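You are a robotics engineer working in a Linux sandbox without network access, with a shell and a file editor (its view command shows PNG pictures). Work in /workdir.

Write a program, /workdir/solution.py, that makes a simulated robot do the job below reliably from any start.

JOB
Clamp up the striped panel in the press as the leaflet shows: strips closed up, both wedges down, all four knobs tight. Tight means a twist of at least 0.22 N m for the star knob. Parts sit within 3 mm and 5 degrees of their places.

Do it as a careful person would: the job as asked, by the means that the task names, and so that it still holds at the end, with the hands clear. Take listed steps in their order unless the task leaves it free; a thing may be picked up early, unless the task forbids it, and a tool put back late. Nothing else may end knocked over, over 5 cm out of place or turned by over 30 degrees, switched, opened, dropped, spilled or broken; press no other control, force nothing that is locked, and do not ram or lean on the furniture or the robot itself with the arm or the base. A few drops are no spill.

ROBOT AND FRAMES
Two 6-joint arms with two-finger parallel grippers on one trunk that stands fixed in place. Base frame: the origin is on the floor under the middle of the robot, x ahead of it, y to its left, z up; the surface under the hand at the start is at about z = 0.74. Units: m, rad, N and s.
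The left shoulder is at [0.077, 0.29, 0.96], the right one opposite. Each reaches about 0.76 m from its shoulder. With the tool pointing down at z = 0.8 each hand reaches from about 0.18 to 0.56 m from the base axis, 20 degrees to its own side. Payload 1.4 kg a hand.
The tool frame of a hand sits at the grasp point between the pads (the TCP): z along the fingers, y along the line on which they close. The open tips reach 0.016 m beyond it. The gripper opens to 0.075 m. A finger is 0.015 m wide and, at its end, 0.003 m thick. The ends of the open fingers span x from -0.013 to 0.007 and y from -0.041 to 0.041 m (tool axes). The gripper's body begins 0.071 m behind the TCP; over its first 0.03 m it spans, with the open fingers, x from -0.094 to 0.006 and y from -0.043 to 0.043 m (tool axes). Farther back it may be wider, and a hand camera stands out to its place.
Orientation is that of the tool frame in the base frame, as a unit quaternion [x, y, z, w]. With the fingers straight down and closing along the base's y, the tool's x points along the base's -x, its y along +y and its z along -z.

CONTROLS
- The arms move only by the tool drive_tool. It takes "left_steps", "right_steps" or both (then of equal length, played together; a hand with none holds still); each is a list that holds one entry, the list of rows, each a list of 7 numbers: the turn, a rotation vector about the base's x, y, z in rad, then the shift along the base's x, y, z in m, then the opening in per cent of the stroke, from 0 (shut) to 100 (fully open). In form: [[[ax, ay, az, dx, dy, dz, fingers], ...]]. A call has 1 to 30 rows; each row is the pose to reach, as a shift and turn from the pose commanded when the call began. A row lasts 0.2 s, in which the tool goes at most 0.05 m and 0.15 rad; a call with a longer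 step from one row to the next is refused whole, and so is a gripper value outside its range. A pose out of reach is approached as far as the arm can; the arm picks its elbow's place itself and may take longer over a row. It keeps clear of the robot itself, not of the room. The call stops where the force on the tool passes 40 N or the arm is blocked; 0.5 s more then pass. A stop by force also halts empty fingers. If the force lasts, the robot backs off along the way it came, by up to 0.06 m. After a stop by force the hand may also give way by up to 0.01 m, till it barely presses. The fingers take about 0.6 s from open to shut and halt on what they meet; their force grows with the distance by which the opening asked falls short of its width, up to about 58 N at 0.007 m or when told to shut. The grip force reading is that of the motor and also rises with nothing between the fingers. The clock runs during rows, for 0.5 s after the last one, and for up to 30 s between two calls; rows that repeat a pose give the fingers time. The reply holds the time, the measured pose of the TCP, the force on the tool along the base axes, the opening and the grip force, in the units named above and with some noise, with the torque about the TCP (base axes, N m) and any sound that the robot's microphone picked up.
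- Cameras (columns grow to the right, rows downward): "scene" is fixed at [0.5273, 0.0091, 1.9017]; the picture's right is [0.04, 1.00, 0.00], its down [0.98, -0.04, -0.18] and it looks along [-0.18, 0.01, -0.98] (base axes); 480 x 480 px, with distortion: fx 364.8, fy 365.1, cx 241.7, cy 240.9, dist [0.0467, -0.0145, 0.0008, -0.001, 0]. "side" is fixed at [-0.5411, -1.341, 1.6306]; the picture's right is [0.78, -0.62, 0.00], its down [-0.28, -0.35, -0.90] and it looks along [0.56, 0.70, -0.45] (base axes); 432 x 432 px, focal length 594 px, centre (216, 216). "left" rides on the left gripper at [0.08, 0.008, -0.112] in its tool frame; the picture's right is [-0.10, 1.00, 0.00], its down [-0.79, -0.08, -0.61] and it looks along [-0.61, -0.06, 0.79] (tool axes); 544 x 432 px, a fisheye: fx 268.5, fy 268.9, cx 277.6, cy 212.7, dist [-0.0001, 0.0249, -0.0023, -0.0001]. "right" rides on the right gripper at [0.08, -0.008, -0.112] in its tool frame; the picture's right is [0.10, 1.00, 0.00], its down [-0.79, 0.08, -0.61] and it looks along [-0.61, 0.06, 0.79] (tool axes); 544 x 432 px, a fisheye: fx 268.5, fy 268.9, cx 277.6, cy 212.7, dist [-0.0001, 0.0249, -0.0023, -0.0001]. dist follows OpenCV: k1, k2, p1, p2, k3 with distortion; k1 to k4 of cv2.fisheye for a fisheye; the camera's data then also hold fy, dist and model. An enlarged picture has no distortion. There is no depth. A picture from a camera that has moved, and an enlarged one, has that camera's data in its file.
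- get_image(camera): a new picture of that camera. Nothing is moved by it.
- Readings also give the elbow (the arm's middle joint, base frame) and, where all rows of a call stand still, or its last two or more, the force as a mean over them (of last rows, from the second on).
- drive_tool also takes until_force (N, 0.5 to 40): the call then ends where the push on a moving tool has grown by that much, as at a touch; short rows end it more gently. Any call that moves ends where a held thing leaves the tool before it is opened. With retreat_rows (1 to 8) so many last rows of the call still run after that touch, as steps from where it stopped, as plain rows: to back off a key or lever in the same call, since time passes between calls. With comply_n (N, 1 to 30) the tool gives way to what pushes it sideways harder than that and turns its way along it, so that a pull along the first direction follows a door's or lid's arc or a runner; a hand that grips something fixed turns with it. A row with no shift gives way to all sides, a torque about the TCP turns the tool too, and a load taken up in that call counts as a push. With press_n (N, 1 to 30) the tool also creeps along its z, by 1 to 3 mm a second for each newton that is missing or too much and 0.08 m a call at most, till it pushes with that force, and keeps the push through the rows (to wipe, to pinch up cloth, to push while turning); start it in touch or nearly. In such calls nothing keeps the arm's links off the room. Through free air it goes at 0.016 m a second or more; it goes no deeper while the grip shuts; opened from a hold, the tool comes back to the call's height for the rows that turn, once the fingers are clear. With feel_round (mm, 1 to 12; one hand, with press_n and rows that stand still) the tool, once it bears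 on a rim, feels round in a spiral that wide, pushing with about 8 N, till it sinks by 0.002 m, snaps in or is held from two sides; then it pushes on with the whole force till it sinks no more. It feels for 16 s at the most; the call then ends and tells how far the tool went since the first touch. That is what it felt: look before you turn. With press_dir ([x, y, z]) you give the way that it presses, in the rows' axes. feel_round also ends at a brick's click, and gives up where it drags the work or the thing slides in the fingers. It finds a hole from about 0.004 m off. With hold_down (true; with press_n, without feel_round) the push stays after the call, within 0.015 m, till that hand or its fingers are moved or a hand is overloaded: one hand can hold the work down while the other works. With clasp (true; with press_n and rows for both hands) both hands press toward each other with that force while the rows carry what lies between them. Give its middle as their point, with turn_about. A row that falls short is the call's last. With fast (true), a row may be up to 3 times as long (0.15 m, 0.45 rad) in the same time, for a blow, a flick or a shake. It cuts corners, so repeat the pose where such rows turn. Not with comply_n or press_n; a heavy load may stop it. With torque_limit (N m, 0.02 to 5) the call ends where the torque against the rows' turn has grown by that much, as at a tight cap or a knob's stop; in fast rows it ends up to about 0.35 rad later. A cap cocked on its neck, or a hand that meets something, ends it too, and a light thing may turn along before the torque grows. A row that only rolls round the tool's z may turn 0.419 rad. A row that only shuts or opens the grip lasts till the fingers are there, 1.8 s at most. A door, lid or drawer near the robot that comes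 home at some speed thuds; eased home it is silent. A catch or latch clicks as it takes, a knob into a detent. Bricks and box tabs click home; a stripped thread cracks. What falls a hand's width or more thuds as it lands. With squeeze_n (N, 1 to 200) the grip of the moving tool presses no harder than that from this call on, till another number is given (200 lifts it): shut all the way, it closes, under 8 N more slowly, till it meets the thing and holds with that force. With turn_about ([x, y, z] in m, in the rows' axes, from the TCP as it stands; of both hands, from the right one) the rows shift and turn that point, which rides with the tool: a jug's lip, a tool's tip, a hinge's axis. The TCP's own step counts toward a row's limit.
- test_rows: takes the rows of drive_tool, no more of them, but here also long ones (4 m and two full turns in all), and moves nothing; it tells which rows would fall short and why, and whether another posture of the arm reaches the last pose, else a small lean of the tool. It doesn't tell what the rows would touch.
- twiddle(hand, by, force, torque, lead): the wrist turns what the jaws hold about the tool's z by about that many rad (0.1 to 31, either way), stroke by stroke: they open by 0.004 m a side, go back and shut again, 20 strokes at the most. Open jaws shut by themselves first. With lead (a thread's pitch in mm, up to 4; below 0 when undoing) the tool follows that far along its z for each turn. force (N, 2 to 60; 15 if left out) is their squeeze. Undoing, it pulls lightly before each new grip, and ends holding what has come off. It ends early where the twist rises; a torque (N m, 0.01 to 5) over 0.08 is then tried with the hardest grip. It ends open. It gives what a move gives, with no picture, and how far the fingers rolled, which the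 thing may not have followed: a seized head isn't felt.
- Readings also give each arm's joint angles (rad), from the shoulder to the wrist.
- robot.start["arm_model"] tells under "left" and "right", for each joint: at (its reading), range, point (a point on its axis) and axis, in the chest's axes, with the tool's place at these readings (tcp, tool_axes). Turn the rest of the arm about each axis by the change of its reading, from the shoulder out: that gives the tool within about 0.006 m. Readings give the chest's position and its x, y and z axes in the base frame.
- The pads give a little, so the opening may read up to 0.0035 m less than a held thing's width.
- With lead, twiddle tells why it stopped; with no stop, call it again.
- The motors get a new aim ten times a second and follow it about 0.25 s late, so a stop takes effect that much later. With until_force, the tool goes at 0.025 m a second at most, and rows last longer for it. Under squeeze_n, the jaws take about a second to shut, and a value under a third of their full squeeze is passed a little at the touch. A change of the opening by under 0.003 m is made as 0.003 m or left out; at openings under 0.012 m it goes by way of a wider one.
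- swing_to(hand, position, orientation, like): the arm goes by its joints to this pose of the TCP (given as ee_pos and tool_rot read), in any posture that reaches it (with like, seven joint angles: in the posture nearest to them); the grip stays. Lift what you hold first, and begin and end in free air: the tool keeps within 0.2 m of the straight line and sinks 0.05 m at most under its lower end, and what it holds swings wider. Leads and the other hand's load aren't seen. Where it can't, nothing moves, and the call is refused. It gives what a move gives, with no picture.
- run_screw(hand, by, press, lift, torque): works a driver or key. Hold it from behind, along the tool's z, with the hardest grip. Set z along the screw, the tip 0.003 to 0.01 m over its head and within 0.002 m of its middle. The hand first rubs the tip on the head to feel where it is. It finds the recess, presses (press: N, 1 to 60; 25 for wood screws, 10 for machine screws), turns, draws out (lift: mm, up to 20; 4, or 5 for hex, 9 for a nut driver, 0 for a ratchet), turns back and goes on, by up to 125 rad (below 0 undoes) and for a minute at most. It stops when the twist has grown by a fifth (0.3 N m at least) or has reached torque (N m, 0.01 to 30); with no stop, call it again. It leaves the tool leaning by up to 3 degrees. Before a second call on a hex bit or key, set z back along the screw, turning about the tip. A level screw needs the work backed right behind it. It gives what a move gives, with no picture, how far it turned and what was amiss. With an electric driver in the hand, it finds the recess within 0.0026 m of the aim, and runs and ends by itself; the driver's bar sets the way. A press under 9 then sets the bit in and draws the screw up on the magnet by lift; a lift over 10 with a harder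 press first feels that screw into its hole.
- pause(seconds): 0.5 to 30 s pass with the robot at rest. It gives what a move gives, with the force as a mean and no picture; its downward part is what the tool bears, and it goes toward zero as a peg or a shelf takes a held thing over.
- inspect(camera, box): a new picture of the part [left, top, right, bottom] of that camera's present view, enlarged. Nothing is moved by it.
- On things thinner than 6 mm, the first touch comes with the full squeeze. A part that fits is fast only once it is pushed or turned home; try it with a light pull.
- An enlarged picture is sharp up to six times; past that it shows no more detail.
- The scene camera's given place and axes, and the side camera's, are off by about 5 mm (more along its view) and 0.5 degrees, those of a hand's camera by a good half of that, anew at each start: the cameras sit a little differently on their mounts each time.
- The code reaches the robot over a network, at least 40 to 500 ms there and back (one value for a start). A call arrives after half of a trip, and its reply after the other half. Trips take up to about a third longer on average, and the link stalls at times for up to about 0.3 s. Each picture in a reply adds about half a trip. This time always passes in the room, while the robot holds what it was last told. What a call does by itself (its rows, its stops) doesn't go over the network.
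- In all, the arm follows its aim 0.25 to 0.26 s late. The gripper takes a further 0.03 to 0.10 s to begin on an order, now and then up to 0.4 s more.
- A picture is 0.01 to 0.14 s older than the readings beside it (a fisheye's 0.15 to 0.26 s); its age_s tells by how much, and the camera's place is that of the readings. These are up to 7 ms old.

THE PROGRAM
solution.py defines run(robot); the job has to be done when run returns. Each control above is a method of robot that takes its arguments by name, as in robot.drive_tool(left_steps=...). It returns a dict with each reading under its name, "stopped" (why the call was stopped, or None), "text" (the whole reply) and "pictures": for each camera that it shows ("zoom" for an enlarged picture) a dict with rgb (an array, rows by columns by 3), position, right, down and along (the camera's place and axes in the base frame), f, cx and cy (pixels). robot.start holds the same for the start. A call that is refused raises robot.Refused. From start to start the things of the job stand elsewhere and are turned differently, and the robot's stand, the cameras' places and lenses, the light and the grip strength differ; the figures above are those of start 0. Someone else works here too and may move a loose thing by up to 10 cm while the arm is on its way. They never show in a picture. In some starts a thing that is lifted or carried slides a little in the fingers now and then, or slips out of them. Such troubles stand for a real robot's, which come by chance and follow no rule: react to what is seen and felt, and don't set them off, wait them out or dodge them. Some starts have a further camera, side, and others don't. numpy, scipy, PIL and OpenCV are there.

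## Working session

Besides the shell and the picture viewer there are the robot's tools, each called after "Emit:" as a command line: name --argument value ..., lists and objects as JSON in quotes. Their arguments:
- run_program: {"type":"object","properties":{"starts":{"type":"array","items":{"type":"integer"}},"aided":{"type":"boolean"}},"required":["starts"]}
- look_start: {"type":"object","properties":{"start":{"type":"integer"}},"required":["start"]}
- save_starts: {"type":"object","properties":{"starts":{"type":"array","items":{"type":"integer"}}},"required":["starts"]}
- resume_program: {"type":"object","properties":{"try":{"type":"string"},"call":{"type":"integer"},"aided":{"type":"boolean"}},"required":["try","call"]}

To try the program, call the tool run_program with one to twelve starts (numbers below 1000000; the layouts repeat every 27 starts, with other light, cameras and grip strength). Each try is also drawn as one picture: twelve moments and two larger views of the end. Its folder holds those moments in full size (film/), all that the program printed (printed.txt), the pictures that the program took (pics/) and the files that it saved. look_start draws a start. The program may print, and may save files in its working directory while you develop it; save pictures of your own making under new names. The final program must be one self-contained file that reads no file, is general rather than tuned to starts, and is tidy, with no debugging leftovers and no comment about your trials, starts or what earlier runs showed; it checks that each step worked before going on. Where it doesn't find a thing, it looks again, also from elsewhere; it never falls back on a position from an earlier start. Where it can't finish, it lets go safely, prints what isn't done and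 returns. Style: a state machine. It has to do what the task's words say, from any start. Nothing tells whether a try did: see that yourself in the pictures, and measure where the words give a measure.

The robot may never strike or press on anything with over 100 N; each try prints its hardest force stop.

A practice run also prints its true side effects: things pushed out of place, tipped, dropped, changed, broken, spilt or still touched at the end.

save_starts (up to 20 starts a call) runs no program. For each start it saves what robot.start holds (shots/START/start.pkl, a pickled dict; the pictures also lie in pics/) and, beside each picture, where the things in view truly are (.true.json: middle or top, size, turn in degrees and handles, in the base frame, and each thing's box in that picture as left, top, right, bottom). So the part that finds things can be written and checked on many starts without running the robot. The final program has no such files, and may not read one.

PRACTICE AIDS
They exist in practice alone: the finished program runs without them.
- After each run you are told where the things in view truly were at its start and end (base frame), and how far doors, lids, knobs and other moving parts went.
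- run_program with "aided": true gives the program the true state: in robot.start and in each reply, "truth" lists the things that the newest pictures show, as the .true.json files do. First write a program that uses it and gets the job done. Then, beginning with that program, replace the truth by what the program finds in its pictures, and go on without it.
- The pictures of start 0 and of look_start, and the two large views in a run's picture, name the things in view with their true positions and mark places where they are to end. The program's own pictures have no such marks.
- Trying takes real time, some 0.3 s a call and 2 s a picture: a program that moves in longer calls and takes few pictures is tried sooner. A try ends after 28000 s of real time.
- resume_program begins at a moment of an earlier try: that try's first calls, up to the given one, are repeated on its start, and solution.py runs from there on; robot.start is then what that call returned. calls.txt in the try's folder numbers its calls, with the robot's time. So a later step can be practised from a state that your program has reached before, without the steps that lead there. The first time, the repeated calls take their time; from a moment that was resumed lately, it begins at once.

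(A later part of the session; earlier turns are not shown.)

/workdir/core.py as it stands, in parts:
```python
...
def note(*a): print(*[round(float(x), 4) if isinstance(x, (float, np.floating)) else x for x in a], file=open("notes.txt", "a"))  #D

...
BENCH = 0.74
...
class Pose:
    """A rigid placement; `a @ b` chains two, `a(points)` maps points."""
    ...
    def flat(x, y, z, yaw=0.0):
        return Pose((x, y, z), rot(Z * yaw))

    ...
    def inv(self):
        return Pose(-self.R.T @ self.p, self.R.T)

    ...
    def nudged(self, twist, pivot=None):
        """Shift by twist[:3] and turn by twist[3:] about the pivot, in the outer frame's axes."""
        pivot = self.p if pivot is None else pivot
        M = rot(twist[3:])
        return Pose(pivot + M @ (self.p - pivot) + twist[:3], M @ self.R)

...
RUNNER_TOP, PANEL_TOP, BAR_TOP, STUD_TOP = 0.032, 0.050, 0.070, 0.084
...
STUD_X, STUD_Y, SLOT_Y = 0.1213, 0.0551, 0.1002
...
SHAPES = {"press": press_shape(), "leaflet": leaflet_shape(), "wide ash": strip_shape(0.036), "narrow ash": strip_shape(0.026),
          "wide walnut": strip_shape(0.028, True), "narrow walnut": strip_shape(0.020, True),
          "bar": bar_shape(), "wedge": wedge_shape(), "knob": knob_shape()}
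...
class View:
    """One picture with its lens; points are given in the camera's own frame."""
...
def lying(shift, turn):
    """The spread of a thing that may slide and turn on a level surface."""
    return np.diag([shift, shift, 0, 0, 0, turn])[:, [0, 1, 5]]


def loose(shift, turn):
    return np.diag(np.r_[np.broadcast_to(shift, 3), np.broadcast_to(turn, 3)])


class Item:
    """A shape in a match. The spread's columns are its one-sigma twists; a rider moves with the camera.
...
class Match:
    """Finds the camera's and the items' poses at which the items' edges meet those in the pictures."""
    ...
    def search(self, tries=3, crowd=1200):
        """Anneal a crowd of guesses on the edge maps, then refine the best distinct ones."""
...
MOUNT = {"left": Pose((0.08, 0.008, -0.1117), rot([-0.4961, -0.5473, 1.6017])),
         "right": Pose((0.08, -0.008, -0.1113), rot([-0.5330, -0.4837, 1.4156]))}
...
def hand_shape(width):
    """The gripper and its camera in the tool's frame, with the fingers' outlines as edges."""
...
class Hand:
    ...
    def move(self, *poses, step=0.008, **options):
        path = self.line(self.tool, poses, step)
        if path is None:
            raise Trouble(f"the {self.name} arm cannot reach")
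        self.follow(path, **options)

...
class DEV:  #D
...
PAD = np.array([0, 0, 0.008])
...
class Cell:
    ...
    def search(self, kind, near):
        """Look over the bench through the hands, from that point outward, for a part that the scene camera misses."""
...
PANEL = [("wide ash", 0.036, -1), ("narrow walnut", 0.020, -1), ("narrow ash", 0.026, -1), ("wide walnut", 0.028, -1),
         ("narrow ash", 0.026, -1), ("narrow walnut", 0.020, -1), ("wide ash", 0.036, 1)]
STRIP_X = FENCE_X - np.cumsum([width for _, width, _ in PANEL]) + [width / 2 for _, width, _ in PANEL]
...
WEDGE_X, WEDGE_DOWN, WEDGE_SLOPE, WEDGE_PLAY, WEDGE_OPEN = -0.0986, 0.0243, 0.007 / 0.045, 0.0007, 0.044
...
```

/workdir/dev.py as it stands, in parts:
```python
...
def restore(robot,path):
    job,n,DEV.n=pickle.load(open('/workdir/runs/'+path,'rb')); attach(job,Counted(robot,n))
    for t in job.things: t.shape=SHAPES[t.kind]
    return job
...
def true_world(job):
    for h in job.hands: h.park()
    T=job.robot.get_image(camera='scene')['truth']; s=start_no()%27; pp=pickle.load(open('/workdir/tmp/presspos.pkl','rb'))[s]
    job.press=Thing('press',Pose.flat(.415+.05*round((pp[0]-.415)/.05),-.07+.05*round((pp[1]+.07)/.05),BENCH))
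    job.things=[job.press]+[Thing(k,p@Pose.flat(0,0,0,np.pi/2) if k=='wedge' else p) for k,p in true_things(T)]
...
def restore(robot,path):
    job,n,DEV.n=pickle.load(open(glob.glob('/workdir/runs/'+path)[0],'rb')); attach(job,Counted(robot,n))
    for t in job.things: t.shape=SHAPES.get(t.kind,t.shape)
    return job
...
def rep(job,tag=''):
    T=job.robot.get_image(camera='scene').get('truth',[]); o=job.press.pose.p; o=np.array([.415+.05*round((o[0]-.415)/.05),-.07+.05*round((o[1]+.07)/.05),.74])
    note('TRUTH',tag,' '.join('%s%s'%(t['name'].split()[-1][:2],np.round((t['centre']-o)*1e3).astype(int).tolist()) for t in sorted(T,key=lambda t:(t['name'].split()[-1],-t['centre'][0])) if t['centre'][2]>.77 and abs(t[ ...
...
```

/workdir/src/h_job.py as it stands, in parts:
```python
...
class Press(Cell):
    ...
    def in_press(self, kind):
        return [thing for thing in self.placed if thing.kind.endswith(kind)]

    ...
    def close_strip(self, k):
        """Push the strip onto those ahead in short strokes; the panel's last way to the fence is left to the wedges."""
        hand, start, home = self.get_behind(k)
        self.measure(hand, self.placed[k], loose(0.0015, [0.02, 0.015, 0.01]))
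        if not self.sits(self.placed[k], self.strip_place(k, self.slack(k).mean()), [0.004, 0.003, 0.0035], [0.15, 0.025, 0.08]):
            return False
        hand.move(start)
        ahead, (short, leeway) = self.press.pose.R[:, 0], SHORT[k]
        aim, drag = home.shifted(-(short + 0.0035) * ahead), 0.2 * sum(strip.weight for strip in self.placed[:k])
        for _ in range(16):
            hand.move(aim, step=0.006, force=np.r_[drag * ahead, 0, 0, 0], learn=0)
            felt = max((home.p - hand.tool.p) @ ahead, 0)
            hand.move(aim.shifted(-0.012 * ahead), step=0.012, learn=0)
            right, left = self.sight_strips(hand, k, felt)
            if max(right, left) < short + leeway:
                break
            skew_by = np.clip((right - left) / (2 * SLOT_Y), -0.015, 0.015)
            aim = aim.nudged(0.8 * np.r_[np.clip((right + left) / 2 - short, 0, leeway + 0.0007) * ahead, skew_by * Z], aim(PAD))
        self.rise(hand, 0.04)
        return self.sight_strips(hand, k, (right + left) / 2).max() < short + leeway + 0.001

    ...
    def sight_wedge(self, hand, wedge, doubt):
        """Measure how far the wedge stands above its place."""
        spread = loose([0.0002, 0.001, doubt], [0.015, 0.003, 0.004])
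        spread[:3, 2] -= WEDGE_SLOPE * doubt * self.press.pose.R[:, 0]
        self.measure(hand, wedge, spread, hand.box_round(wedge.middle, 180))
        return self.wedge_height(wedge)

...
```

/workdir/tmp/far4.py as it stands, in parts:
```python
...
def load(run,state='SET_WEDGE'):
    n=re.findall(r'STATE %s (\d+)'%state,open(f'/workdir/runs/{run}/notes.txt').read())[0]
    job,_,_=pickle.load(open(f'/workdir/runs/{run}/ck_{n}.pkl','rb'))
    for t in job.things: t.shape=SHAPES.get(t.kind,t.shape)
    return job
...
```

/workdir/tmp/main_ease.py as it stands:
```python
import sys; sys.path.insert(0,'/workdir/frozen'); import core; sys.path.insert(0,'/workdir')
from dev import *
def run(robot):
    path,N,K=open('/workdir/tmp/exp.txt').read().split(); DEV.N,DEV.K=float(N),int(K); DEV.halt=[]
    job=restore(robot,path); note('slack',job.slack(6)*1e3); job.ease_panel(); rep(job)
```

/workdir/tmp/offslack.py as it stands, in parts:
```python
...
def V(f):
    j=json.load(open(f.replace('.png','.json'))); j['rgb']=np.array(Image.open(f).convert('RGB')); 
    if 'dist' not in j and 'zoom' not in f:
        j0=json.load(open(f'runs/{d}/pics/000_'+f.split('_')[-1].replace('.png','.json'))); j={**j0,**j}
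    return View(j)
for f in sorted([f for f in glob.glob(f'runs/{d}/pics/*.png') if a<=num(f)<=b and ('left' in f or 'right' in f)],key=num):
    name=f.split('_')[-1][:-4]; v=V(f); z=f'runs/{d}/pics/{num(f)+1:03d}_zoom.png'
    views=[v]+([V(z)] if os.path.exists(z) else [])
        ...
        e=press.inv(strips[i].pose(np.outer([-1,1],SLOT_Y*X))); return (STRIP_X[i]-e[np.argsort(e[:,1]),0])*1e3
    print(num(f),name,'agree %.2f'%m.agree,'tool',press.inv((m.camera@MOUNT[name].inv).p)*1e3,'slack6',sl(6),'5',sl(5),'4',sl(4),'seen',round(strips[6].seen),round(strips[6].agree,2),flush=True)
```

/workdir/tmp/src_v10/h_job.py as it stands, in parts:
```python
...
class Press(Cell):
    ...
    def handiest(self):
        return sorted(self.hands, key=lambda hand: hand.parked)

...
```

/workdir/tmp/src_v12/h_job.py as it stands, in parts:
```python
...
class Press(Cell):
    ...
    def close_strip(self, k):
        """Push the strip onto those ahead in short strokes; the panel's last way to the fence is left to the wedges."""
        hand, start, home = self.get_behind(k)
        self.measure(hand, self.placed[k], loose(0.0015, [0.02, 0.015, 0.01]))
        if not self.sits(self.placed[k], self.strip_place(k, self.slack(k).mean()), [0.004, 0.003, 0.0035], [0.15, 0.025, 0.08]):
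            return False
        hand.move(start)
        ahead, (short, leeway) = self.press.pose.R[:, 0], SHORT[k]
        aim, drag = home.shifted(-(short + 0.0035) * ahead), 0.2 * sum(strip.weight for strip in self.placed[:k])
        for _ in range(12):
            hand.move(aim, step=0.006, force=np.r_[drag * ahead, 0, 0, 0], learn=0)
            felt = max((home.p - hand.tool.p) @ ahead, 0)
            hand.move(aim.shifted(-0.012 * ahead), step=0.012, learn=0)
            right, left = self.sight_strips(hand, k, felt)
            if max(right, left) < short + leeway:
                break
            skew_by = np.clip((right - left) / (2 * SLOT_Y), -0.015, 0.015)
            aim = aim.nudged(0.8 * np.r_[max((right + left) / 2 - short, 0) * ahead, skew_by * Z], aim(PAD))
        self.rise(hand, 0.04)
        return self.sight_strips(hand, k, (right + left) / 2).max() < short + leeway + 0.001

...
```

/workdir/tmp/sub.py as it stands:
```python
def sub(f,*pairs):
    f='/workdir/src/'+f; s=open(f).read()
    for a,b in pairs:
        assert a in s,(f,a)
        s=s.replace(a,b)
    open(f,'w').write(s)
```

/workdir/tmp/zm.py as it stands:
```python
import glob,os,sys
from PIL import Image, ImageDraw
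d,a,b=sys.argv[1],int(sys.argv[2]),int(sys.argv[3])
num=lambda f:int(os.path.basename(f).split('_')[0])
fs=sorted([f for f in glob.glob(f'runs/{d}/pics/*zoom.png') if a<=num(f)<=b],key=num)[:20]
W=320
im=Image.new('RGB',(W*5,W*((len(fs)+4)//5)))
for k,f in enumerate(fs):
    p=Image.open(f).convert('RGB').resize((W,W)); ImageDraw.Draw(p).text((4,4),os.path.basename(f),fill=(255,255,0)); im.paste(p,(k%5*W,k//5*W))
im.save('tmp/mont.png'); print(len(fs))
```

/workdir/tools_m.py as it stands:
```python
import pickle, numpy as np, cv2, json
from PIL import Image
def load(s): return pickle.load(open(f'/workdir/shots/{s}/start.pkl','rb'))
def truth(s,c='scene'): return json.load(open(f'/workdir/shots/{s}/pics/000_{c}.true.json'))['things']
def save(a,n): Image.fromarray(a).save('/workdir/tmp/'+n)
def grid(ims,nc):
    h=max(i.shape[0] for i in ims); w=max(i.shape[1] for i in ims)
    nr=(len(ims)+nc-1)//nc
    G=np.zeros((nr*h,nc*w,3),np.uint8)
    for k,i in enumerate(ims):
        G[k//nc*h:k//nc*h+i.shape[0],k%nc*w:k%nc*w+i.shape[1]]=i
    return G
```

```bash
cd /workdir; d=$(ls -d runs/082*); grep -E "slack|drawn|TRUTH|TROUBLE" $d/notes.txt | cut -c1-200; echo "079_start467/ck_314.pkl 6 2" > tmp/exp.txt
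```

```text
slack [4.14 1.7 ]
strip 6 short 2.9199 slack [3.29 1.78] [3.03 2.5  2.63 2.58 2.52 2.55]
  drawn 4.0 [ 1.27 -1.18  2.95] [-0.79  0.51 -1.61] [ 4.7 -2.1  2.6]
strip 6 short 2.5313 slack [2.88 1.78] [2.59 1.91 2.32 2.2  2.23 2.36]
  drawn 5.2 [ 2.16 -2.19  1.69] [-1.2   0.12 -1.  ] [ 6.3 -2.4  4.5]
strip 6 short 2.3279 slack [2.99 1.87] [2.88 2.34 2.52 2.43 2.38 2.44]
  drawn 6.4 [ 2.21 -2.1   1.65] [-1.28  0.06 -0.87] [ 4.7 -3.1  3.8]
strip 6 short 2.4334 slack [2.34 1.59] [2.33 1.61 2.14 1.85 1.91 2.02]
  drawn 7.6 [ 1.48 -2.84  2.42] [-2.01  0.51 -2.05] [ 4.2 -2.6  4.3]
strip 6 short 1.968 slack [2.71 1.71] [2.71 2.18 2.38 2.23 2.24 2.27]
  drawn 8.8 [ 0.67 -1.3   1.62] [-1.8   0.07 -0.49] [ 5.3 -2.   3.5]
strip 6 short 2.2079 slack [2.58 1.78] [2.69 2.29 2.33 2.26 2.17 2.18]
  drawn 10.0 [1.62 0.06 1.75] [-1.49  0.01 -0.96] [ 4.8 -2.6  3.6]
strip 6 short 2.1812 slack [2.59 1.7 ] [2.56 2.13 2.26 2.16 2.11 2.16]
  drawn 11.2 [ 1.68 -0.22  2.38] [-3.4   1.13 -1.35] [ 5.6 -1.8  3.7]
strip 6 short 2.1428 slack [2.33 1.67] [2.33 1.95 2.14 2.03 1.99 2.03]
  drawn 12.4 [ 1.34 -0.84  1.8 ] [-4.96  1.61 -0.76] [ 4.2 -2.4  3.2]
strip 6 short 1.9971 slack [2.55 2.08] [2.68 2.38 2.58 2.34 2.32 2.35]
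  drawn 13.6 [ 1.37 -0.39  2.15] [-5.33  1.   -1.03] [ 4.8 -2.8  3.4]
strip 6 short 2.317 slack [2.17 2.18] [2.48 2.28 2.48 2.23 2.21 2.23]
  drawn 14.8 [ 1.55 -1.61  2.76] [-6.62  2.06 -1.42] [ 4.2 -2.8  3. ]
strip 6 short 2.1734 slack [2.34 2.44] [2.1  2.22 2.45 2.34 2.33 2.41]
  drawn 16.0 [-1.38 -0.3   2.21] [-8.29  2.21 -0.75] [ 4.9 -1.7  2. ]
strip 6 short 2.3922 slack [2.21 2.59] [2.13 2.32 2.5  2.39 2.33 2.39]
  drawn 17.2 [0.59 0.21 2.32] [-10.5    2.27  -1.  ] [ 4.5 -2.2  2.7]
strip 6 short 2.4018 slack [2.33 3.24] [2.41 2.81 3.05 2.86 2.79 2.82]
  drawn 18.4 [-0.02 -1.03  2.61] [-9.06  1.93 -1.  ] [ 7.3 -3.4  3.9]
strip 6 short 2.7848 slack [2.04 3.2 ] [1.95 2.58 2.91 2.7  2.66 2.7 ]
  drawn 19.6 [ 1.61 -1.34  2.21] [-11.05   2.69  -1.1 ] [ 4.7 -3.1  2.8]
strip 6 short 2.6229 slack [2.17 3.62] [1.78 2.73 3.1  2.91 2.91 2.96]
  drawn 20.8 [-0.29  0.53  2.32] [-12.15   2.55  -1.2 ] [ 2.8 -0.3  4.1]
strip 6 short 2.8943 slack [2.06 4.25] [1.76 3.01 3.26 3.26 3.18 3.19]
  drawn 22.0 [1.48 0.71 2.34] [-12.64   1.94  -1.11] [ 4.7 -3.1  3.7]
strip 6 short 3.1575 slack [1.89 4.77] [1.36 2.99 3.32 3.42 3.34 3.39]
  drawn 23.2 [1.1  0.12 2.18] [-12.99   2.8   -0.91] [ 4.2 -1.7  2.1]
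TRUTH  st[89,0,41] st[61,0,41] st[35,1,41] st[8,1,41] st[-19,0,41] st[-42,0,41] st[-70,0,41]
```

Emit:
resume_program --try "079_start467" --call 314 --aided true

```text
start 467: the program ran to its end; ended at 532 s after 57 calls; force stops 0; side effects: none; picture: runs/083_start467/film.png
truly, at the start (base frame, m): wide ash strip middle [0.387, 0.3, 0.749], turned 5.0 degrees; narrow walnut strip middle [0.389, 0.373, 0.749], turned -4.0 degrees; narrow ash strip middle [0.429, -0.205, 0.749], turned -3.0 degrees; wide walnut strip middle [0.437, -0.277, 0.749], turned 5.0 degrees; narrow ash strip middle [0.415, 0.223, 0.749], turned 2.0 degrees; narrow walnut strip middle [0.607, 0.26, 0.749], turned -83.0 degrees; wide ash strip middle [0.415, 0.435, 0.749], turned 178.0 degrees; press wedge middle [0.605, -0.432, 0.763], turned 128.0 degrees; oak clamping bar middle [0.4, -0.345, 0.75], turned -87.0 degrees; press wedge middle [0.445, -0.543, 0.763], turned 30.0 degrees; oak clamping bar middle [0.419, -0.409, 0.75], turned -87.0 degrees; star knob middle [0.42, -0.479, 0.751], turned 72.0 degrees; star knob middle [0.328, -0.545, 0.751], turned -15.0 degrees; star knob middle [0.623, -0.245, 0.751], turned -80.0 degrees; star knob middle [0.623, -0.316, 0.751], turned 174.0 degrees; model divider middle [0.345, -0.623, 0.8], turned -90.0 degrees
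truly, at the end (base frame, m): wide ash strip middle [0.553, -0.02, 0.781], turned -90.0 degrees; narrow walnut strip middle [0.525, -0.02, 0.781], turned -90.0 degrees; narrow ash strip middle [0.502, -0.019, 0.781], turned 90.0 degrees; wide walnut strip middle [0.475, -0.02, 0.781], turned 90.0 degrees; narrow ash strip middle [0.448, -0.02, 0.781], turned -90.0 degrees; narrow walnut strip middle [0.425, -0.02, 0.781], turned -90.0 degrees; wide ash strip middle [0.397, -0.02, 0.781], turned 90.0 degrees; press wedge middle [0.605, -0.432, 0.763], turned 128.0 degrees; oak clamping bar middle [0.4, -0.345, 0.75], turned -87.0 degrees; press wedge middle [0.445, -0.543, 0.763], turned 30.0 degrees; oak clamping bar middle [0.419, -0.409, 0.75], turned -87.0 degrees; star knob middle [0.42, -0.479, 0.751], turned 72.0 degrees; star knob middle [0.328, -0.545, 0.751], turned -15.0 degrees; star knob middle [0.623, -0.245, 0.751], turned -80.0 degrees; star knob middle [0.623, -0.316, 0.751], turned 174.0 degrees; leaflet middle [0.775, -0.11, 0.873], turned -89.0 degrees
```

```bash
cd /workdir; d=$(ls -d runs/083*); grep -E "slack|drawn|TRUTH|TROUBLE" $d/notes.txt | cut -c1-200
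```

```text
slack [3.62 1.97]
strip 6 short 2.7984 slack [3.57 2.37] [2.64 2.62 2.57 2.77 2.71 2.7 ]
  drawn 4.0 [1.75 1.3  2.62] [-0.88  0.58 -1.08] [ 4.1 -1.4  4.2]
strip 6 short 2.9714 slack [2.97 1.99] [2.37 2.34 2.29 2.41 2.29 2.34]
  drawn 5.2 [ 2.74 -2.18  3.17] [-1.57  0.69 -1.6 ] [ 4.6 -1.4  3.3]
strip 6 short 2.4818 slack [3.   2.12] [1.92 1.97 1.99 2.24 2.23 2.36]
  drawn 6.4 [ 1.17 -0.81  2.21] [-1.41  0.28 -1.3 ] [ 2.1 -0.7  4.1]
strip 6 short 2.5591 slack [3.19 2.09] [2.45 2.42 2.38 2.53 2.43 2.48]
  drawn 7.6 [ 1.41 -0.67  2.78] [-1.5   0.4  -1.15] [ 4.9 -1.9  3.4]
strip 6 short 2.6403 slack [2.98 2.17] [2.42 2.37 2.33 2.46 2.35 2.42]
  drawn 8.8 [ 1.62 -0.56  2.13] [-1.17  1.14 -0.8 ] [ 4.7 -1.1  4.8]
strip 6 short 2.574 slack [3.27 2.42] [2.81 2.77 2.69 2.77 2.65 2.68]
  drawn 10.0 [1.56 1.01 2.85] [-1.3   1.02 -1.1 ] [ 5.3 -1.6  3.7]
strip 6 short 2.8444 slack [3.02 2.26] [2.49 2.47 2.42 2.54 2.43 2.49]
  drawn 11.2 [ 1.62 -1.41  2.52] [-1.73  0.62 -1.04] [ 6.8 -3.1  4.1]
strip 6 short 2.6372 slack [3.15 2.17] [2.22 2.24 2.27 2.45 2.4  2.5 ]
  drawn 12.4 [-0.65  0.83  2.27] [-2.3   0.78 -0.79] [ 5.3 -1.7  2.2]
strip 6 short 2.6559 slack [3.03 2.29] [2.17 2.22 2.25 2.45 2.4  2.49]
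  drawn 13.6 [-0.16  0.51  2.32] [-3.62  1.02 -0.81] [ 4.6 -1.6  3. ]
strip 6 short 2.6563 slack [3.08 2.25] [2.35 2.41 2.39 2.53 2.45 2.51]
  drawn 14.8 [-0.78  1.91  2.67] [-4.75  1.22 -1.08] [ 4.4 -2.8  2.1]
strip 6 short 2.6644 slack [2.99 2.55] [2.48 2.64 2.64 2.7  2.57 2.62]
TRUTH  st[88,0,41] st[60,0,41] st[37,1,41] st[10,0,41] st[-17,0,41] st[-40,0,41] st[-68,0,41]
```

```bash
cd /workdir; cp src/h_job.py tmp/h_job_ease.py; cp tmp/src_v12/h_job.py src/h_job.py; cd tmp; python - <<'E'
from sub import sub
sub('h_job.py',
('''        for _ in range(12):
            hand.move(aim, step=0.006''','''        for _ in range(16):
            hand.move(aim, step=0.006'''),
('''            aim = aim.nudged(0.8 * np.r_[max((right + left) / 2 - short, 0) * ahead, skew_by * Z], aim(PAD))''',
 '''            aim = aim.nudged(0.8 * np.r_[np.clip((right + left) / 2 - short, 0, leeway + 0.0007) * ahead, skew_by * Z], aim(PAD))'''))
E
cd ..; ./freeze.sh; for s in 456 457 458 459 460 461 462 463 464 465 466 467; do grep -E "^STATE (SET_BAR|RUN_DOWN|CHECK)" runs/079_start$s/notes.txt | awk '!s[$2]++' | tr '\n' ' '; echo; done
cat > solution.py <<'E'
import sys; sys.path.insert(0,'/workdir/frozen'); import core; sys.path.insert(0,'/workdir')
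from dev import *
def run(robot):
    path=open('/workdir/tmp/exp.txt').read().split()[0]; DEV.halt=[]
    job=restore(robot,path); hand=job.handiest()[0]; w=job.in_press('wedge')[1]
    for k in range(7):
        note('CREEP',job.robot.last['clock'],job.sight_wedge(hand,w,0.002)*1e3); rep(job)
        for _ in range(8): job.robot.pause(seconds=30)
E
```

```text
STATE SET_BAR 527 913.2 STATE RUN_DOWN 734 1248.2 STATE CHECK 1317 2761.0 
STATE SET_BAR 567 776.1 STATE RUN_DOWN 726 986.9 STATE CHECK 1319 2341.9 
STATE SET_BAR 578 797.3 STATE RUN_DOWN 757 1039.9 STATE CHECK 1324 2323.1 
STATE SET_BAR 522 900.3 STATE RUN_DOWN 708 1182.8 STATE CHECK 1226 2561.7 
STATE SET_BAR 570 912.6 STATE RUN_DOWN 734 1148.7 STATE CHECK 1275 2522.8 
STATE SET_BAR 471 706.1 STATE RUN_DOWN 628 929.8 STATE CHECK 1193 2244.1 
STATE SET_BAR 502 819.5 STATE RUN_DOWN 684 1080.8 STATE CHECK 1311 2607.0 
STATE SET_BAR 480 694.4 STATE RUN_DOWN 661 934.0 STATE CHECK 1204 2215.3 
STATE SET_BAR 484 672.2 STATE RUN_DOWN 650 874.4 STATE CHECK 1174 2075.8 
STATE SET_BAR 555 784.0 STATE RUN_DOWN 732 1003.3 STATE CHECK 1341 2386.9 
STATE SET_BAR 525 822.1 STATE RUN_DOWN 683 1056.7 STATE CHECK 1197 2369.7 
STATE SET_BAR 515 695.1 STATE RUN_DOWN 673 884.6 STATE CHECK 1229 2141.8 
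```

```bash
cd /workdir; echo "079_start461/ck_471.pkl" > tmp/exp.txt; ls runs/079_start461/ck_471.pkl
```

```text
runs/079_start461/ck_471.pkl
```

Emit:
resume_program --try "079_start461" --call 471 --aided true

```text
start 461: the program ran to its end; ended at 2442 s after 85 calls; force stops 0; side effects: none; picture: runs/084_start461/film.png
truly, at the start (base frame, m): wide ash strip middle [0.427, 0.334, 0.749], turned -7.0 degrees; narrow walnut strip middle [0.217, 0.394, 0.749], turned 92.0 degrees; narrow ash strip middle [0.351, -0.216, 0.749], turned 5.0 degrees; wide walnut strip middle [0.46, -0.285, 0.749], turned 1.0 degrees; narrow ash strip middle [0.378, 0.246, 0.749], turned -4.0 degrees; narrow walnut strip middle [0.475, 0.172, 0.749], turned -6.0 degrees; wide ash strip middle [0.468, 0.44, 0.749], turned 178.0 degrees; press wedge middle [0.556, -0.213, 0.763], turned 5.0 degrees; oak clamping bar middle [0.357, -0.341, 0.75], turned -93.0 degrees; press wedge middle [0.613, -0.387, 0.763], turned -123.0 degrees; oak clamping bar middle [0.385, -0.394, 0.75], turned -90.0 degrees; star knob middle [0.402, -0.547, 0.751], turned -29.0 degrees; star knob middle [0.367, -0.466, 0.751], turned 111.0 degrees; star knob middle [0.265, -0.526, 0.751], turned -79.0 degrees; star knob middle [0.607, -0.455, 0.751], turned 117.0 degrees; model divider middle [0.295, -0.623, 0.8], turned -90.0 degrees
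truly, at the end (base frame, m): wide ash strip middle [0.504, -0.021, 0.781], turned -90.0 degrees; narrow walnut strip middle [0.376, -0.02, 0.781], turned -90.0 degrees; narrow ash strip middle [0.453, -0.02, 0.781], turned 90.0 degrees; wide walnut strip middle [0.426, -0.02, 0.781], turned 90.0 degrees; narrow ash strip middle [0.399, -0.02, 0.781], turned -90.0 degrees; narrow walnut strip middle [0.476, -0.02, 0.781], turned -90.0 degrees; wide ash strip middle [0.348, -0.021, 0.781], turned 90.0 degrees; press wedge middle [0.317, -0.119, 0.786], turned -90.0 degrees; oak clamping bar middle [0.357, -0.341, 0.75], turned -93.0 degrees; press wedge middle [0.317, 0.08, 0.787], turned -90.0 degrees; oak clamping bar middle [0.385, -0.394, 0.75], turned -90.0 degrees; star knob middle [0.402, -0.547, 0.751], turned -29.0 degrees; star knob middle [0.367, -0.466, 0.751], turned 111.0 degrees; star knob middle [0.265, -0.526, 0.751], turned -79.0 degrees; star knob middle [0.607, -0.455, 0.751], turned 117.0 degrees; model divider middle [0.295, -0.623, 0.8], turned -90.0 degrees
```

```bash
cd /workdir; d=$(ls -d runs/084*); grep -E "CREEP|TRUTH|TROUBLE" $d/notes.txt | cut -c1-200
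```

```text
CREEP 706.1 0.5709
TRUTH  st[89,-1,41] st[61,0,41] st[38,0,41] st[11,0,41] st[-16,0,41] st[-39,0,41] st[-67,-1,41] we[-98,-99,46] we[-98,100,47]
CREEP 954.1 0.5756
TRUTH  st[89,-1,41] st[61,0,41] st[38,0,41] st[11,0,41] st[-16,0,41] st[-39,0,41] st[-67,-1,41] we[-98,-99,46] we[-98,100,47]
CREEP 1202.9 0.5839
TRUTH  st[89,-1,41] st[61,0,41] st[38,0,41] st[11,0,41] st[-16,0,41] st[-39,0,41] st[-67,-1,41] we[-98,-99,46] we[-98,100,47]
CREEP 1450.7 0.5817
TRUTH  st[89,-1,41] st[61,0,41] st[38,0,41] st[11,0,41] st[-16,0,41] st[-39,0,41] st[-67,-1,41] we[-98,-99,46] we[-98,100,47]
CREEP 1698.5 0.5898
TRUTH  st[89,-1,41] st[61,0,41] st[38,0,41] st[11,0,41] st[-16,0,41] st[-39,0,41] st[-67,-1,41] we[-98,-99,46] we[-98,100,47]
CREEP 1946.4 0.6101
TRUTH  st[89,-1,41] st[61,0,41] st[38,0,41] st[11,0,41] st[-16,0,41] st[-39,0,41] st[-67,-1,41] we[-98,-99,46] we[-98,100,47]
CREEP 2194.2 0.6144
TRUTH  st[89,-1,41] st[61,0,41] st[38,0,41] st[11,0,41] st[-16,0,41] st[-39,0,41] st[-67,-1,41] we[-98,-99,46] we[-98,100,47]
```

```bash
cd /workdir; cat > tmp/offwedge.py <<'E'
import sys,glob,os; sys.path.insert(0,'/workdir')
from dev import *
d=sys.argv[1]; a,b=int(sys.argv[2]),int(sys.argv[3]); bars=int(sys.argv[4]); s=int(d.split('start')[-1])%27
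pp=pickle.load(open('/workdir/tmp/presspos.pkl','rb'))[s]
press=Pose.flat(.415+.05*round((pp[0]-.415)/.05),-.07+.05*round((pp[1]+.07)/.05),BENCH)
num=lambda f:int(os.path.basename(f).split('_')[0])
def V(f):
    j=json.load(open(f.replace('.png','.json'))); j['rgb']=np.array(Image.open(f).convert('RGB')); 
    if 'dist' not in j and 'zoom' not in f:
        j0=json.load(open(f'runs/{d}/pics/000_'+f.split('_')[-1].replace('.png','.json'))); j={**j0,**j}
    return View(j)
for f in sorted([f for f in glob.glob(f'runs/{d}/pics/*.png') if a<=num(f)<=b and ('left' in f or 'right' in f)],key=num):
    name=f.split('_')[-1][:-4]; v=V(f); z=f'runs/{d}/pics/{num(f)+1:03d}_zoom.png'
    views=[v]+([V(z)] if os.path.exists(z) else [])
    cam=v.given; loc=press.inv(cam.p)
    if abs(loc[1])>0.2 or loc[0]>0.1: continue
    best=None
    for rep in range(2):
        strips=[Item(SHAPES[k],press@Pose.flat(STRIP_X[i]-0.0007,0,RUNNER_TOP,w*np.pi/2),lying(0.0005,0.003)) for i,(k,_,w) in enumerate(PANEL)]
        sp=loose([0.0002,0.001,0.006],[0.015,0.003,0.004]); sp[0,2]-=WEDGE_SLOPE*0.006
        ws=[Item(SHAPES['wedge'],press@Pose((WEDGE_X,sd*SLOT_Y,WEDGE_DOWN)),sp) for sd in (-1,1)]
        bs=[Item(SHAPES['bar'],press@Pose.flat(0,sd*STUD_Y,PANEL_TOP),lying(0.001,0.005)) for sd in (-1,1)] if num(f)>bars else []
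        tool=cam@MOUNT[name].inv
        items=[Item(SHAPES['press'],press)]+strips+ws+bs+[Item(hand_shape(0.032),tool,rides=True,measured=False)]
        m=Match(views,cam,loose(0.012,0.035),items).search(4,2400)
        if best is None or m.agree>best[0].agree: best=(m,ws)
    m,ws=best
    print(num(f),name,'agree %.2f'%m.agree,'tool',np.round(press.inv((m.camera@MOUNT[name].inv).p)*1e3),' '.join('w%d %5.1f (%3d %.2f)'%(k,(w.pose(0.045*Z)[2]-0.045-BENCH-WEDGE_DOWN)*1e3,w.seen,w.agree) if w.seen>25 and w.agree>0.6 else 'w%d      -         '%k for k,w in enumerate(ws)),flush=True)
E
(timeout 560 python tmp/offwedge.py 080_start478 420 1300 545 > tmp/o478.txt &) ; timeout 560 python tmp/offwedge.py 080_start475 520 2200 830 > tmp/o475.txt; sleep 5; grep "(" tmp/o478.txt; echo; grep "(" tmp/o475.txt
```

```text
425 right agree 0.88 tool [ -95. -100.  105.] w0  -3.0 ( 76 0.93) w1      -         
429 right agree 0.87 tool [-97. -99.  97.] w0  -3.1 ( 72 0.80) w1      -         
436 right agree 0.84 tool [ -98. -101.   99.] w0  -3.4 ( 75 0.95) w1      -         
475 right agree 0.88 tool [-99. 101. 116.] w0  -3.5 (100 0.94) w1      -         
479 right agree 0.88 tool [-99. 101. 107.] w0  -3.5 ( 99 0.93) w1      -         
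483 right agree 0.91 tool [-99. 101.  92.] w0  -3.5 ( 94 0.93) w1      -         
489 right agree 0.91 tool [-97.  98. 104.] w0  -3.8 ( 99 0.90) w1  -5.4 ( 73 0.67)
504 right agree 0.79 tool [-49. -53. 119.] w0  -2.6 ( 95 0.92) w1  -5.5 (104 0.80)
509 right agree 0.81 tool [-49. -57. 114.] w0  -3.0 ( 94 0.88) w1  -5.4 (105 0.87)
513 right agree 0.80 tool [-48. -55.  96.] w0  -2.7 (100 0.91) w1  -5.4 (105 0.89)
519 right agree 0.84 tool [-47. -54. 114.] w0  -3.8 ( 95 0.96) w1  -5.7 (104 0.86)
532 right agree 0.64 tool [-72.  57. 118.] w0  -3.9 (103 0.71) w1  -5.3 (102 0.75)
538 right agree 0.64 tool [-70.  55. 117.] w0  -3.8 (104 0.73) w1  -5.2 (102 0.78)
542 right agree 0.66 tool [-71.  56.  97.] w0  -4.0 (100 0.76) w1  -5.6 (103 0.83)
548 right agree 0.91 tool [-71.  55. 117.] w0  -3.8 ( 82 0.84) w1  -5.0 ( 98 0.91)
644 right agree 0.91 tool [-123.  -49.  120.] w0  -5.7 ( 74 0.77) w1      -         
649 right agree 0.89 tool [-120.  -53.  120.] w0  -3.2 ( 76 0.78) w1      -         
653 right agree 0.89 tool [-122.  -52.  101.] w0  -6.9 ( 76 0.91) w1      -         
659 right agree 0.87 tool [-124.  -53.  129.] w0  -5.4 ( 73 0.77) w1      -         
682 right agree 0.84 tool [-125.   55.  121.] w0  -4.1 ( 67 0.85) w1  -4.2 (102 0.70)
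686 right agree 0.80 tool [-125.   55.  106.] w0  -4.0 ( 65 0.91) w1      -         
692 right agree 0.80 tool [-125.   56.  137.] w0  -4.1 ( 68 0.90) w1  -5.6 (100 0.82)
696 right agree 0.83 tool [-120.   58.  123.] w0  -4.2 ( 78 0.64) w1      -         
764 right agree 0.83 tool [-122.   58.  110.] w0      -          w1  -5.3 ( 65 0.62)
769 right agree 0.73 tool [-118.  -54.  120.] w0  -4.0 ( 76 0.95) w1      -         
837 right agree 0.74 tool [-119.  -55.  116.] w0  -3.8 ( 76 0.99) w1      -         
1145 right agree 0.73 tool [-120.  -55.  114.] w0  -4.4 ( 76 0.97) w1      -         
1172 right agree 0.74 tool [-117.  -53.  115.] w0  -4.4 ( 76 0.96) w1      -         
1176 right agree 0.82 tool [-122.   59.  115.] w0      -          w1  -4.9 ( 66 0.64)
1207 right agree 0.84 tool [-118.   58.  115.] w0      -          w1  -4.8 ( 59 0.66)
1248 right agree 0.74 tool [-121.  -55.  114.] w0  -4.6 ( 76 0.93) w1      -         
1260 right agree 0.72 tool [-118.  -53.  114.] w0  -1.1 ( 77 0.73) w1      -         
1264 right agree 0.84 tool [-120.   58.  115.] w0  -4.5 ( 76 0.75) w1      -         
1277 right agree 0.83 tool [-119.   56.  111.] w0  -4.8 ( 76 0.75) w1  -4.8 ( 57 0.63)
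1281 right agree 0.81 tool [-63. -72. 138.] w0  -3.8 (104 0.91) w1  -4.9 ( 60 0.71)
1284 right agree 0.83 tool [-63. -72. 138.] w0  -4.4 ( 99 0.96) w1  -5.0 ( 60 0.67)
1290 left agree 0.83 tool [-70.  75. 140.] w0      -          w1  -4.4 (103 0.92)
1293 left agree 0.85 tool [-70.  75. 140.] w0  -4.2 ( 60 0.62) w1  -4.8 ( 99 0.93)

539 right agree 0.87 tool [-116.  202.   56.] w0      -          w1  -2.8 ( 30 0.70)
564 left agree 0.79 tool [-96.  98. 113.] w0   8.3 (108 0.93) w1      -         
568 left agree 0.81 tool [-97.  98.  99.] w0   8.1 (108 0.91) w1      -         
573 left agree 0.81 tool [-99. 102. 103.] w0   8.1 (108 0.91) w1      -         
579 left agree 0.82 tool [-99. 100. 102.] w0   8.0 (108 0.90) w1      -         
583 left agree 0.82 tool [-97.  99.  88.] w0   8.1 (107 0.91) w1      -         
588 left agree 0.82 tool [-96. 100.  97.] w0   8.0 (108 0.93) w1      -         
594 left agree 0.82 tool [-102.  101.  100.] w0   8.0 (110 0.92) w1      -         
599 left agree 0.81 tool [-98.  99. 102.] w0   8.1 (108 0.92) w1      -         
603 left agree 0.83 tool [-98.  99.  90.] w0   7.9 (108 0.91) w1      -         
608 left agree 0.82 tool [-98.  99.  95.] w0   8.0 (106 0.91) w1      -         
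613 left agree 0.79 tool [-95. 100.  99.] w0   8.1 (107 0.92) w1      -         
618 left agree 0.80 tool [-99. 102.  95.] w0   7.8 (108 0.91) w1      -         
622 left agree 0.79 tool [-98. 102.  85.] w0   7.8 (107 0.94) w1      -         
628 left agree 0.85 tool [-95. 100. 108.] w0   6.4 (105 0.79) w1  -4.0 ( 75 0.83)
635 right agree 0.85 tool [-103. -105.  106.] w0   5.6 ( 88 0.74) w1  -3.9 ( 90 0.89)
640 right agree 0.83 tool [-103. -103.  107.] w0      -          w1  -3.9 ( 90 0.88)
644 right agree 0.83 tool [-105. -104.  105.] w0      -          w1  -3.9 ( 90 0.88)
649 right agree 0.84 tool [-102. -102.  109.] w0   2.7 ( 82 0.67) w1  -3.9 ( 91 0.87)
653 right agree 0.84 tool [-102. -102.  110.] w0   0.2 ( 80 0.81) w1  -3.9 ( 93 0.89)
658 right agree 0.87 tool [-101. -104.  112.] w0  -1.9 ( 78 0.85) w1  -3.8 ( 93 0.91)
663 right agree 0.85 tool [-102. -102.  110.] w0  -4.2 ( 75 0.77) w1  -3.7 ( 92 0.89)
679 right agree 0.76 tool [-65. -54. 113.] w0  -4.5 ( 98 0.86) w1  -3.6 (102 0.87)
683 right agree 0.76 tool [-64. -57.  91.] w0  -3.5 (102 0.92) w1  -3.7 ( 98 0.93)
689 right agree 0.83 tool [-66. -55. 108.] w0  -3.8 ( 98 0.95) w1  -3.6 (101 0.90)
701 right agree 0.48 tool [-56.  56. 114.] w0      -          w1  -4.3 (103 0.71)
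706 right agree 0.49 tool [-51.  54. 115.] w0      -          w1  -4.1 (101 0.78)
710 right agree 0.41 tool [-52.  54.  95.] w0      -          w1  -4.1 (103 0.65)
716 right agree 0.54 tool [-52.  55. 112.] w0      -          w1  -4.1 (103 0.75)
840 right agree 0.80 tool [-119.  -53.  117.] w0      -          w1  -4.2 ( 71 0.86)
844 right agree 0.82 tool [-119.  -55.   99.] w0  -4.5 ( 76 0.74) w1  -4.1 ( 64 0.92)
850 right agree 0.84 tool [-119.  -57.  132.] w0  -3.8 ( 90 0.91) w1  -4.1 ( 72 0.86)
871 right agree 0.87 tool [-120.   53.  118.] w0      -          w1  -3.9 ( 62 0.73)
959 right agree 0.73 tool [-119.  -56.  119.] w0  -0.5 ( 78 0.69) w1      -         
1027 right agree 0.70 tool [-120.  -52.  112.] w0  -0.7 ( 76 0.78) w1      -         
1924 right agree 0.72 tool [-120.  -52.  112.] w0  -4.7 ( 74 0.84) w1      -         
1952 right agree 0.71 tool [-119.  -56.  111.] w0  -1.2 ( 77 0.71) w1      -         
1957 right agree 0.82 tool [-122.   55.  110.] w0  -4.7 ( 82 0.67) w1      -         
1988 right agree 0.80 tool [-119.   52.  108.] w0  -4.7 ( 86 0.65) w1      -         
2050 right agree 0.72 tool [-121.  -55.  110.] w0  -4.7 ( 76 0.76) w1      -         
2064 right agree 0.72 tool [-118.  -55.  109.] w0  -4.3 ( 75 0.93) w1      -         
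2068 right agree 0.81 tool [-124.   56.  108.] w0  -4.8 ( 78 0.64) w1      -         
2082 right agree 0.80 tool [-121.   55.  108.] w0  -4.7 ( 79 0.61) w1      -         
2086 right agree 0.80 tool [-60. -74. 137.] w0  -3.7 (104 0.91) w1  -4.7 ( 62 0.64)
2089 right agree 0.82 tool [-60. -74. 137.] w0  -3.9 ( 98 0.94) w1      -         
2096 left agree 0.79 tool [-59.  70. 142.] w0  -4.4 ( 65 0.62) w1  -4.1 ( 92 0.97)
2099 left agree 0.80 tool [-59.  70. 142.] w0      -          w1  -3.1 ( 91 0.85)
```

```bash
cd /workdir; timeout 500 python tmp/offslack.py 080_start475 395 630 | grep -v "seen 0" | cut -c1-150; python tmp/zm.py 080_start475 612 665
```

```text
396 right agree 0.72 tool [-121.41   -0.49   82.93] slack6 [3.33 1.7 ] 5 [3.18 1.73] 4 [2.67 1.58] seen 178 0.4
401 right agree 0.75 tool [-114.39   -2.42   50.25] slack6 [4.97 4.03] 5 [3.51 3.59] 4 [2.73 1.87] seen 139 0.78
405 right agree 0.74 tool [-116.26   -2.84   47.95] slack6 [2.82 2.99] 5 [2.66 2.58] 4 [2.55 1.84] seen 136 0.77
408 right agree 0.81 tool [-115.41   -3.96   87.49] slack6 [2.87 2.82] 5 [2.77 2.61] 4 [2.71 1.39] seen 181 0.92
411 right agree 0.86 tool [-178.42  -59.1    94.44] slack6 [3.17 3.05] 5 [2.79 2.37] 4 [2.28 1.67] seen 122 0.96
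430 left agree 0.91 tool [-171.93    1.52   96.52] slack6 [2.79 2.82] 5 [2.55 2.76] 4 [2.39 1.4 ] seen 78 0.99
437 right agree 0.76 tool [-163.54    4.6    85.21] slack6 [3.13 2.96] 5 [2.87 2.52] 4 [2.4  2.25] seen 130 0.81
443 right agree 0.86 tool [-163.63    3.57   74.21] slack6 [2.78 2.46] 5 [2.94 2.75] 4 [2.42 1.98] seen 122 0.98
447 right agree 0.97 tool [-105.94 -197.04   62.93] slack6 [2.65 2.35] 5 [2.23 1.96] 4 [2.17 1.82] seen 30 1.0
455 right agree 0.98 tool [-109.37 -189.13   96.09] slack6 [2.6  2.87] 5 [2.42 2.33] 4 [2.13 1.76] seen 77 0.99
468 right agree 0.84 tool [ -97.11 -100.71  113.46] slack6 [2.33 2.96] 5 [1.27 1.37] 4 [1.86 0.92] seen 199 0.8
472 right agree 0.85 tool [ -99.01 -101.35  100.94] slack6 [2.36 2.99] 5 [1.91 2.81] 4 [1.79 1.05] seen 194 0.75
477 right agree 0.87 tool [ -95.99 -101.56  102.91] slack6 [2.36 2.97] 5 [2.05 2.74] 4 [1.94 1.12] seen 196 0.82
483 right agree 0.86 tool [-99.94 -99.48 100.48] slack6 [2.35 2.98] 5 [1.91 2.83] 4 [1.79 1.06] seen 192 0.77
489 right agree 0.86 tool [ -96.24 -101.7   103.49] slack6 [2.35 2.88] 5 [2.01 2.68] 4 [1.87 1.  ] seen 196 0.82
495 right agree 0.86 tool [-100.73 -100.8   100.47] slack6 [2.35 2.99] 5 [1.91 2.8 ] 4 [1.8  1.08] seen 191 0.81
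500 right agree 0.87 tool [ -95.2  -101.81  101.75] slack6 [2.39 2.89] 5 [2.05 2.71] 4 [1.92 1.03] seen 198 0.8
505 right agree 0.87 tool [ -97.25 -100.51  101.68] slack6 [2.35 2.93] 5 [1.94 2.74] 4 [1.83 1.05] seen 195 0.79
509 right agree 0.89 tool [ -97.24 -100.36   87.07] slack6 [2.37 2.96] 5 [1.77 2.8 ] 4 [1.74 1.05] seen 187 0.82
515 right agree 0.88 tool [ -97.81 -103.09  107.53] slack6 [2.12 2.95] 5 [2.07 2.51] 4 [1.7  1.02] seen 202 0.91
564 left agree 0.82 tool [-96.43  97.69 112.49] slack6 [2.93 2.65] 5 [2.86 0.62] 4 [2.52 0.53] seen 199 0.74
568 left agree 0.84 tool [-96.93  98.3   98.97] slack6 [2.7  2.69] 5 [2.71 0.67] 4 [2.25 0.94] seen 192 0.72
573 left agree 0.85 tool [-99.18 101.53 102.91] slack6 [2.93 2.58] 5 [2.87 0.59] 4 [2.34 0.76] seen 197 0.69
579 left agree 0.85 tool [-99.04 100.24 101.84] slack6 [2.83 2.68] 5 [2.87 0.6 ] 4 [2.38 0.73] seen 193 0.7
583 left agree 0.84 tool [-97.14  99.05  88.21] slack6 [2.43 2.73] 5 [2.6  1.07] 4 [2.33 1.12] seen 188 0.69
588 left agree 0.83 tool [-95.67  99.7   96.66] slack6 [2.46 2.78] 5 [2.54 2.46] 4 [2.47 1.22] seen 191 0.72
594 left agree 0.86 tool [-102.06  100.52   99.66] slack6 [2.8  2.71] 5 [2.93 0.39] 4 [2.6  0.54] seen 190 0.69
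599 left agree 0.85 tool [-98.49  98.78 102.41] slack6 [2.7  2.72] 5 [2.53 2.26] 4 [2.18 0.72] seen 194 0.7
603 left agree 0.84 tool [-97.69  98.73  89.41] slack6 [2.47 2.77] 5 [2.6  1.08] 4 [2.38 1.1 ] seen 187 0.71
608 left agree 0.86 tool [-98.12  98.86  95.37] slack6 [2.8  2.68] 5 [2.81 0.76] 4 [2.48 0.77] seen 191 0.68
613 left agree 0.81 tool [-94.79  99.88  98.38] slack6 [2.47 2.7 ] 5 [2.72 0.8 ] 4 [2.22 1.15] seen 193 0.71
618 left agree 0.83 tool [-99.13 101.7   95.01] slack6 [2.76 2.7 ] 5 [2.93 0.82] 4 [2.62 1.15] seen 188 0.71
622 left agree 0.82 tool [-98.27 101.99  84.75] slack6 [2.74 2.66] 5 [2.95 1.03] 4 [2.18 1.01] seen 187 0.71
628 left agree 0.84 tool [-94.44  99.32 108.27] slack6 [2.34 0.62] 5 [2.17 0.59] 4 [2.31 0.52] seen 199 0.75
11
```

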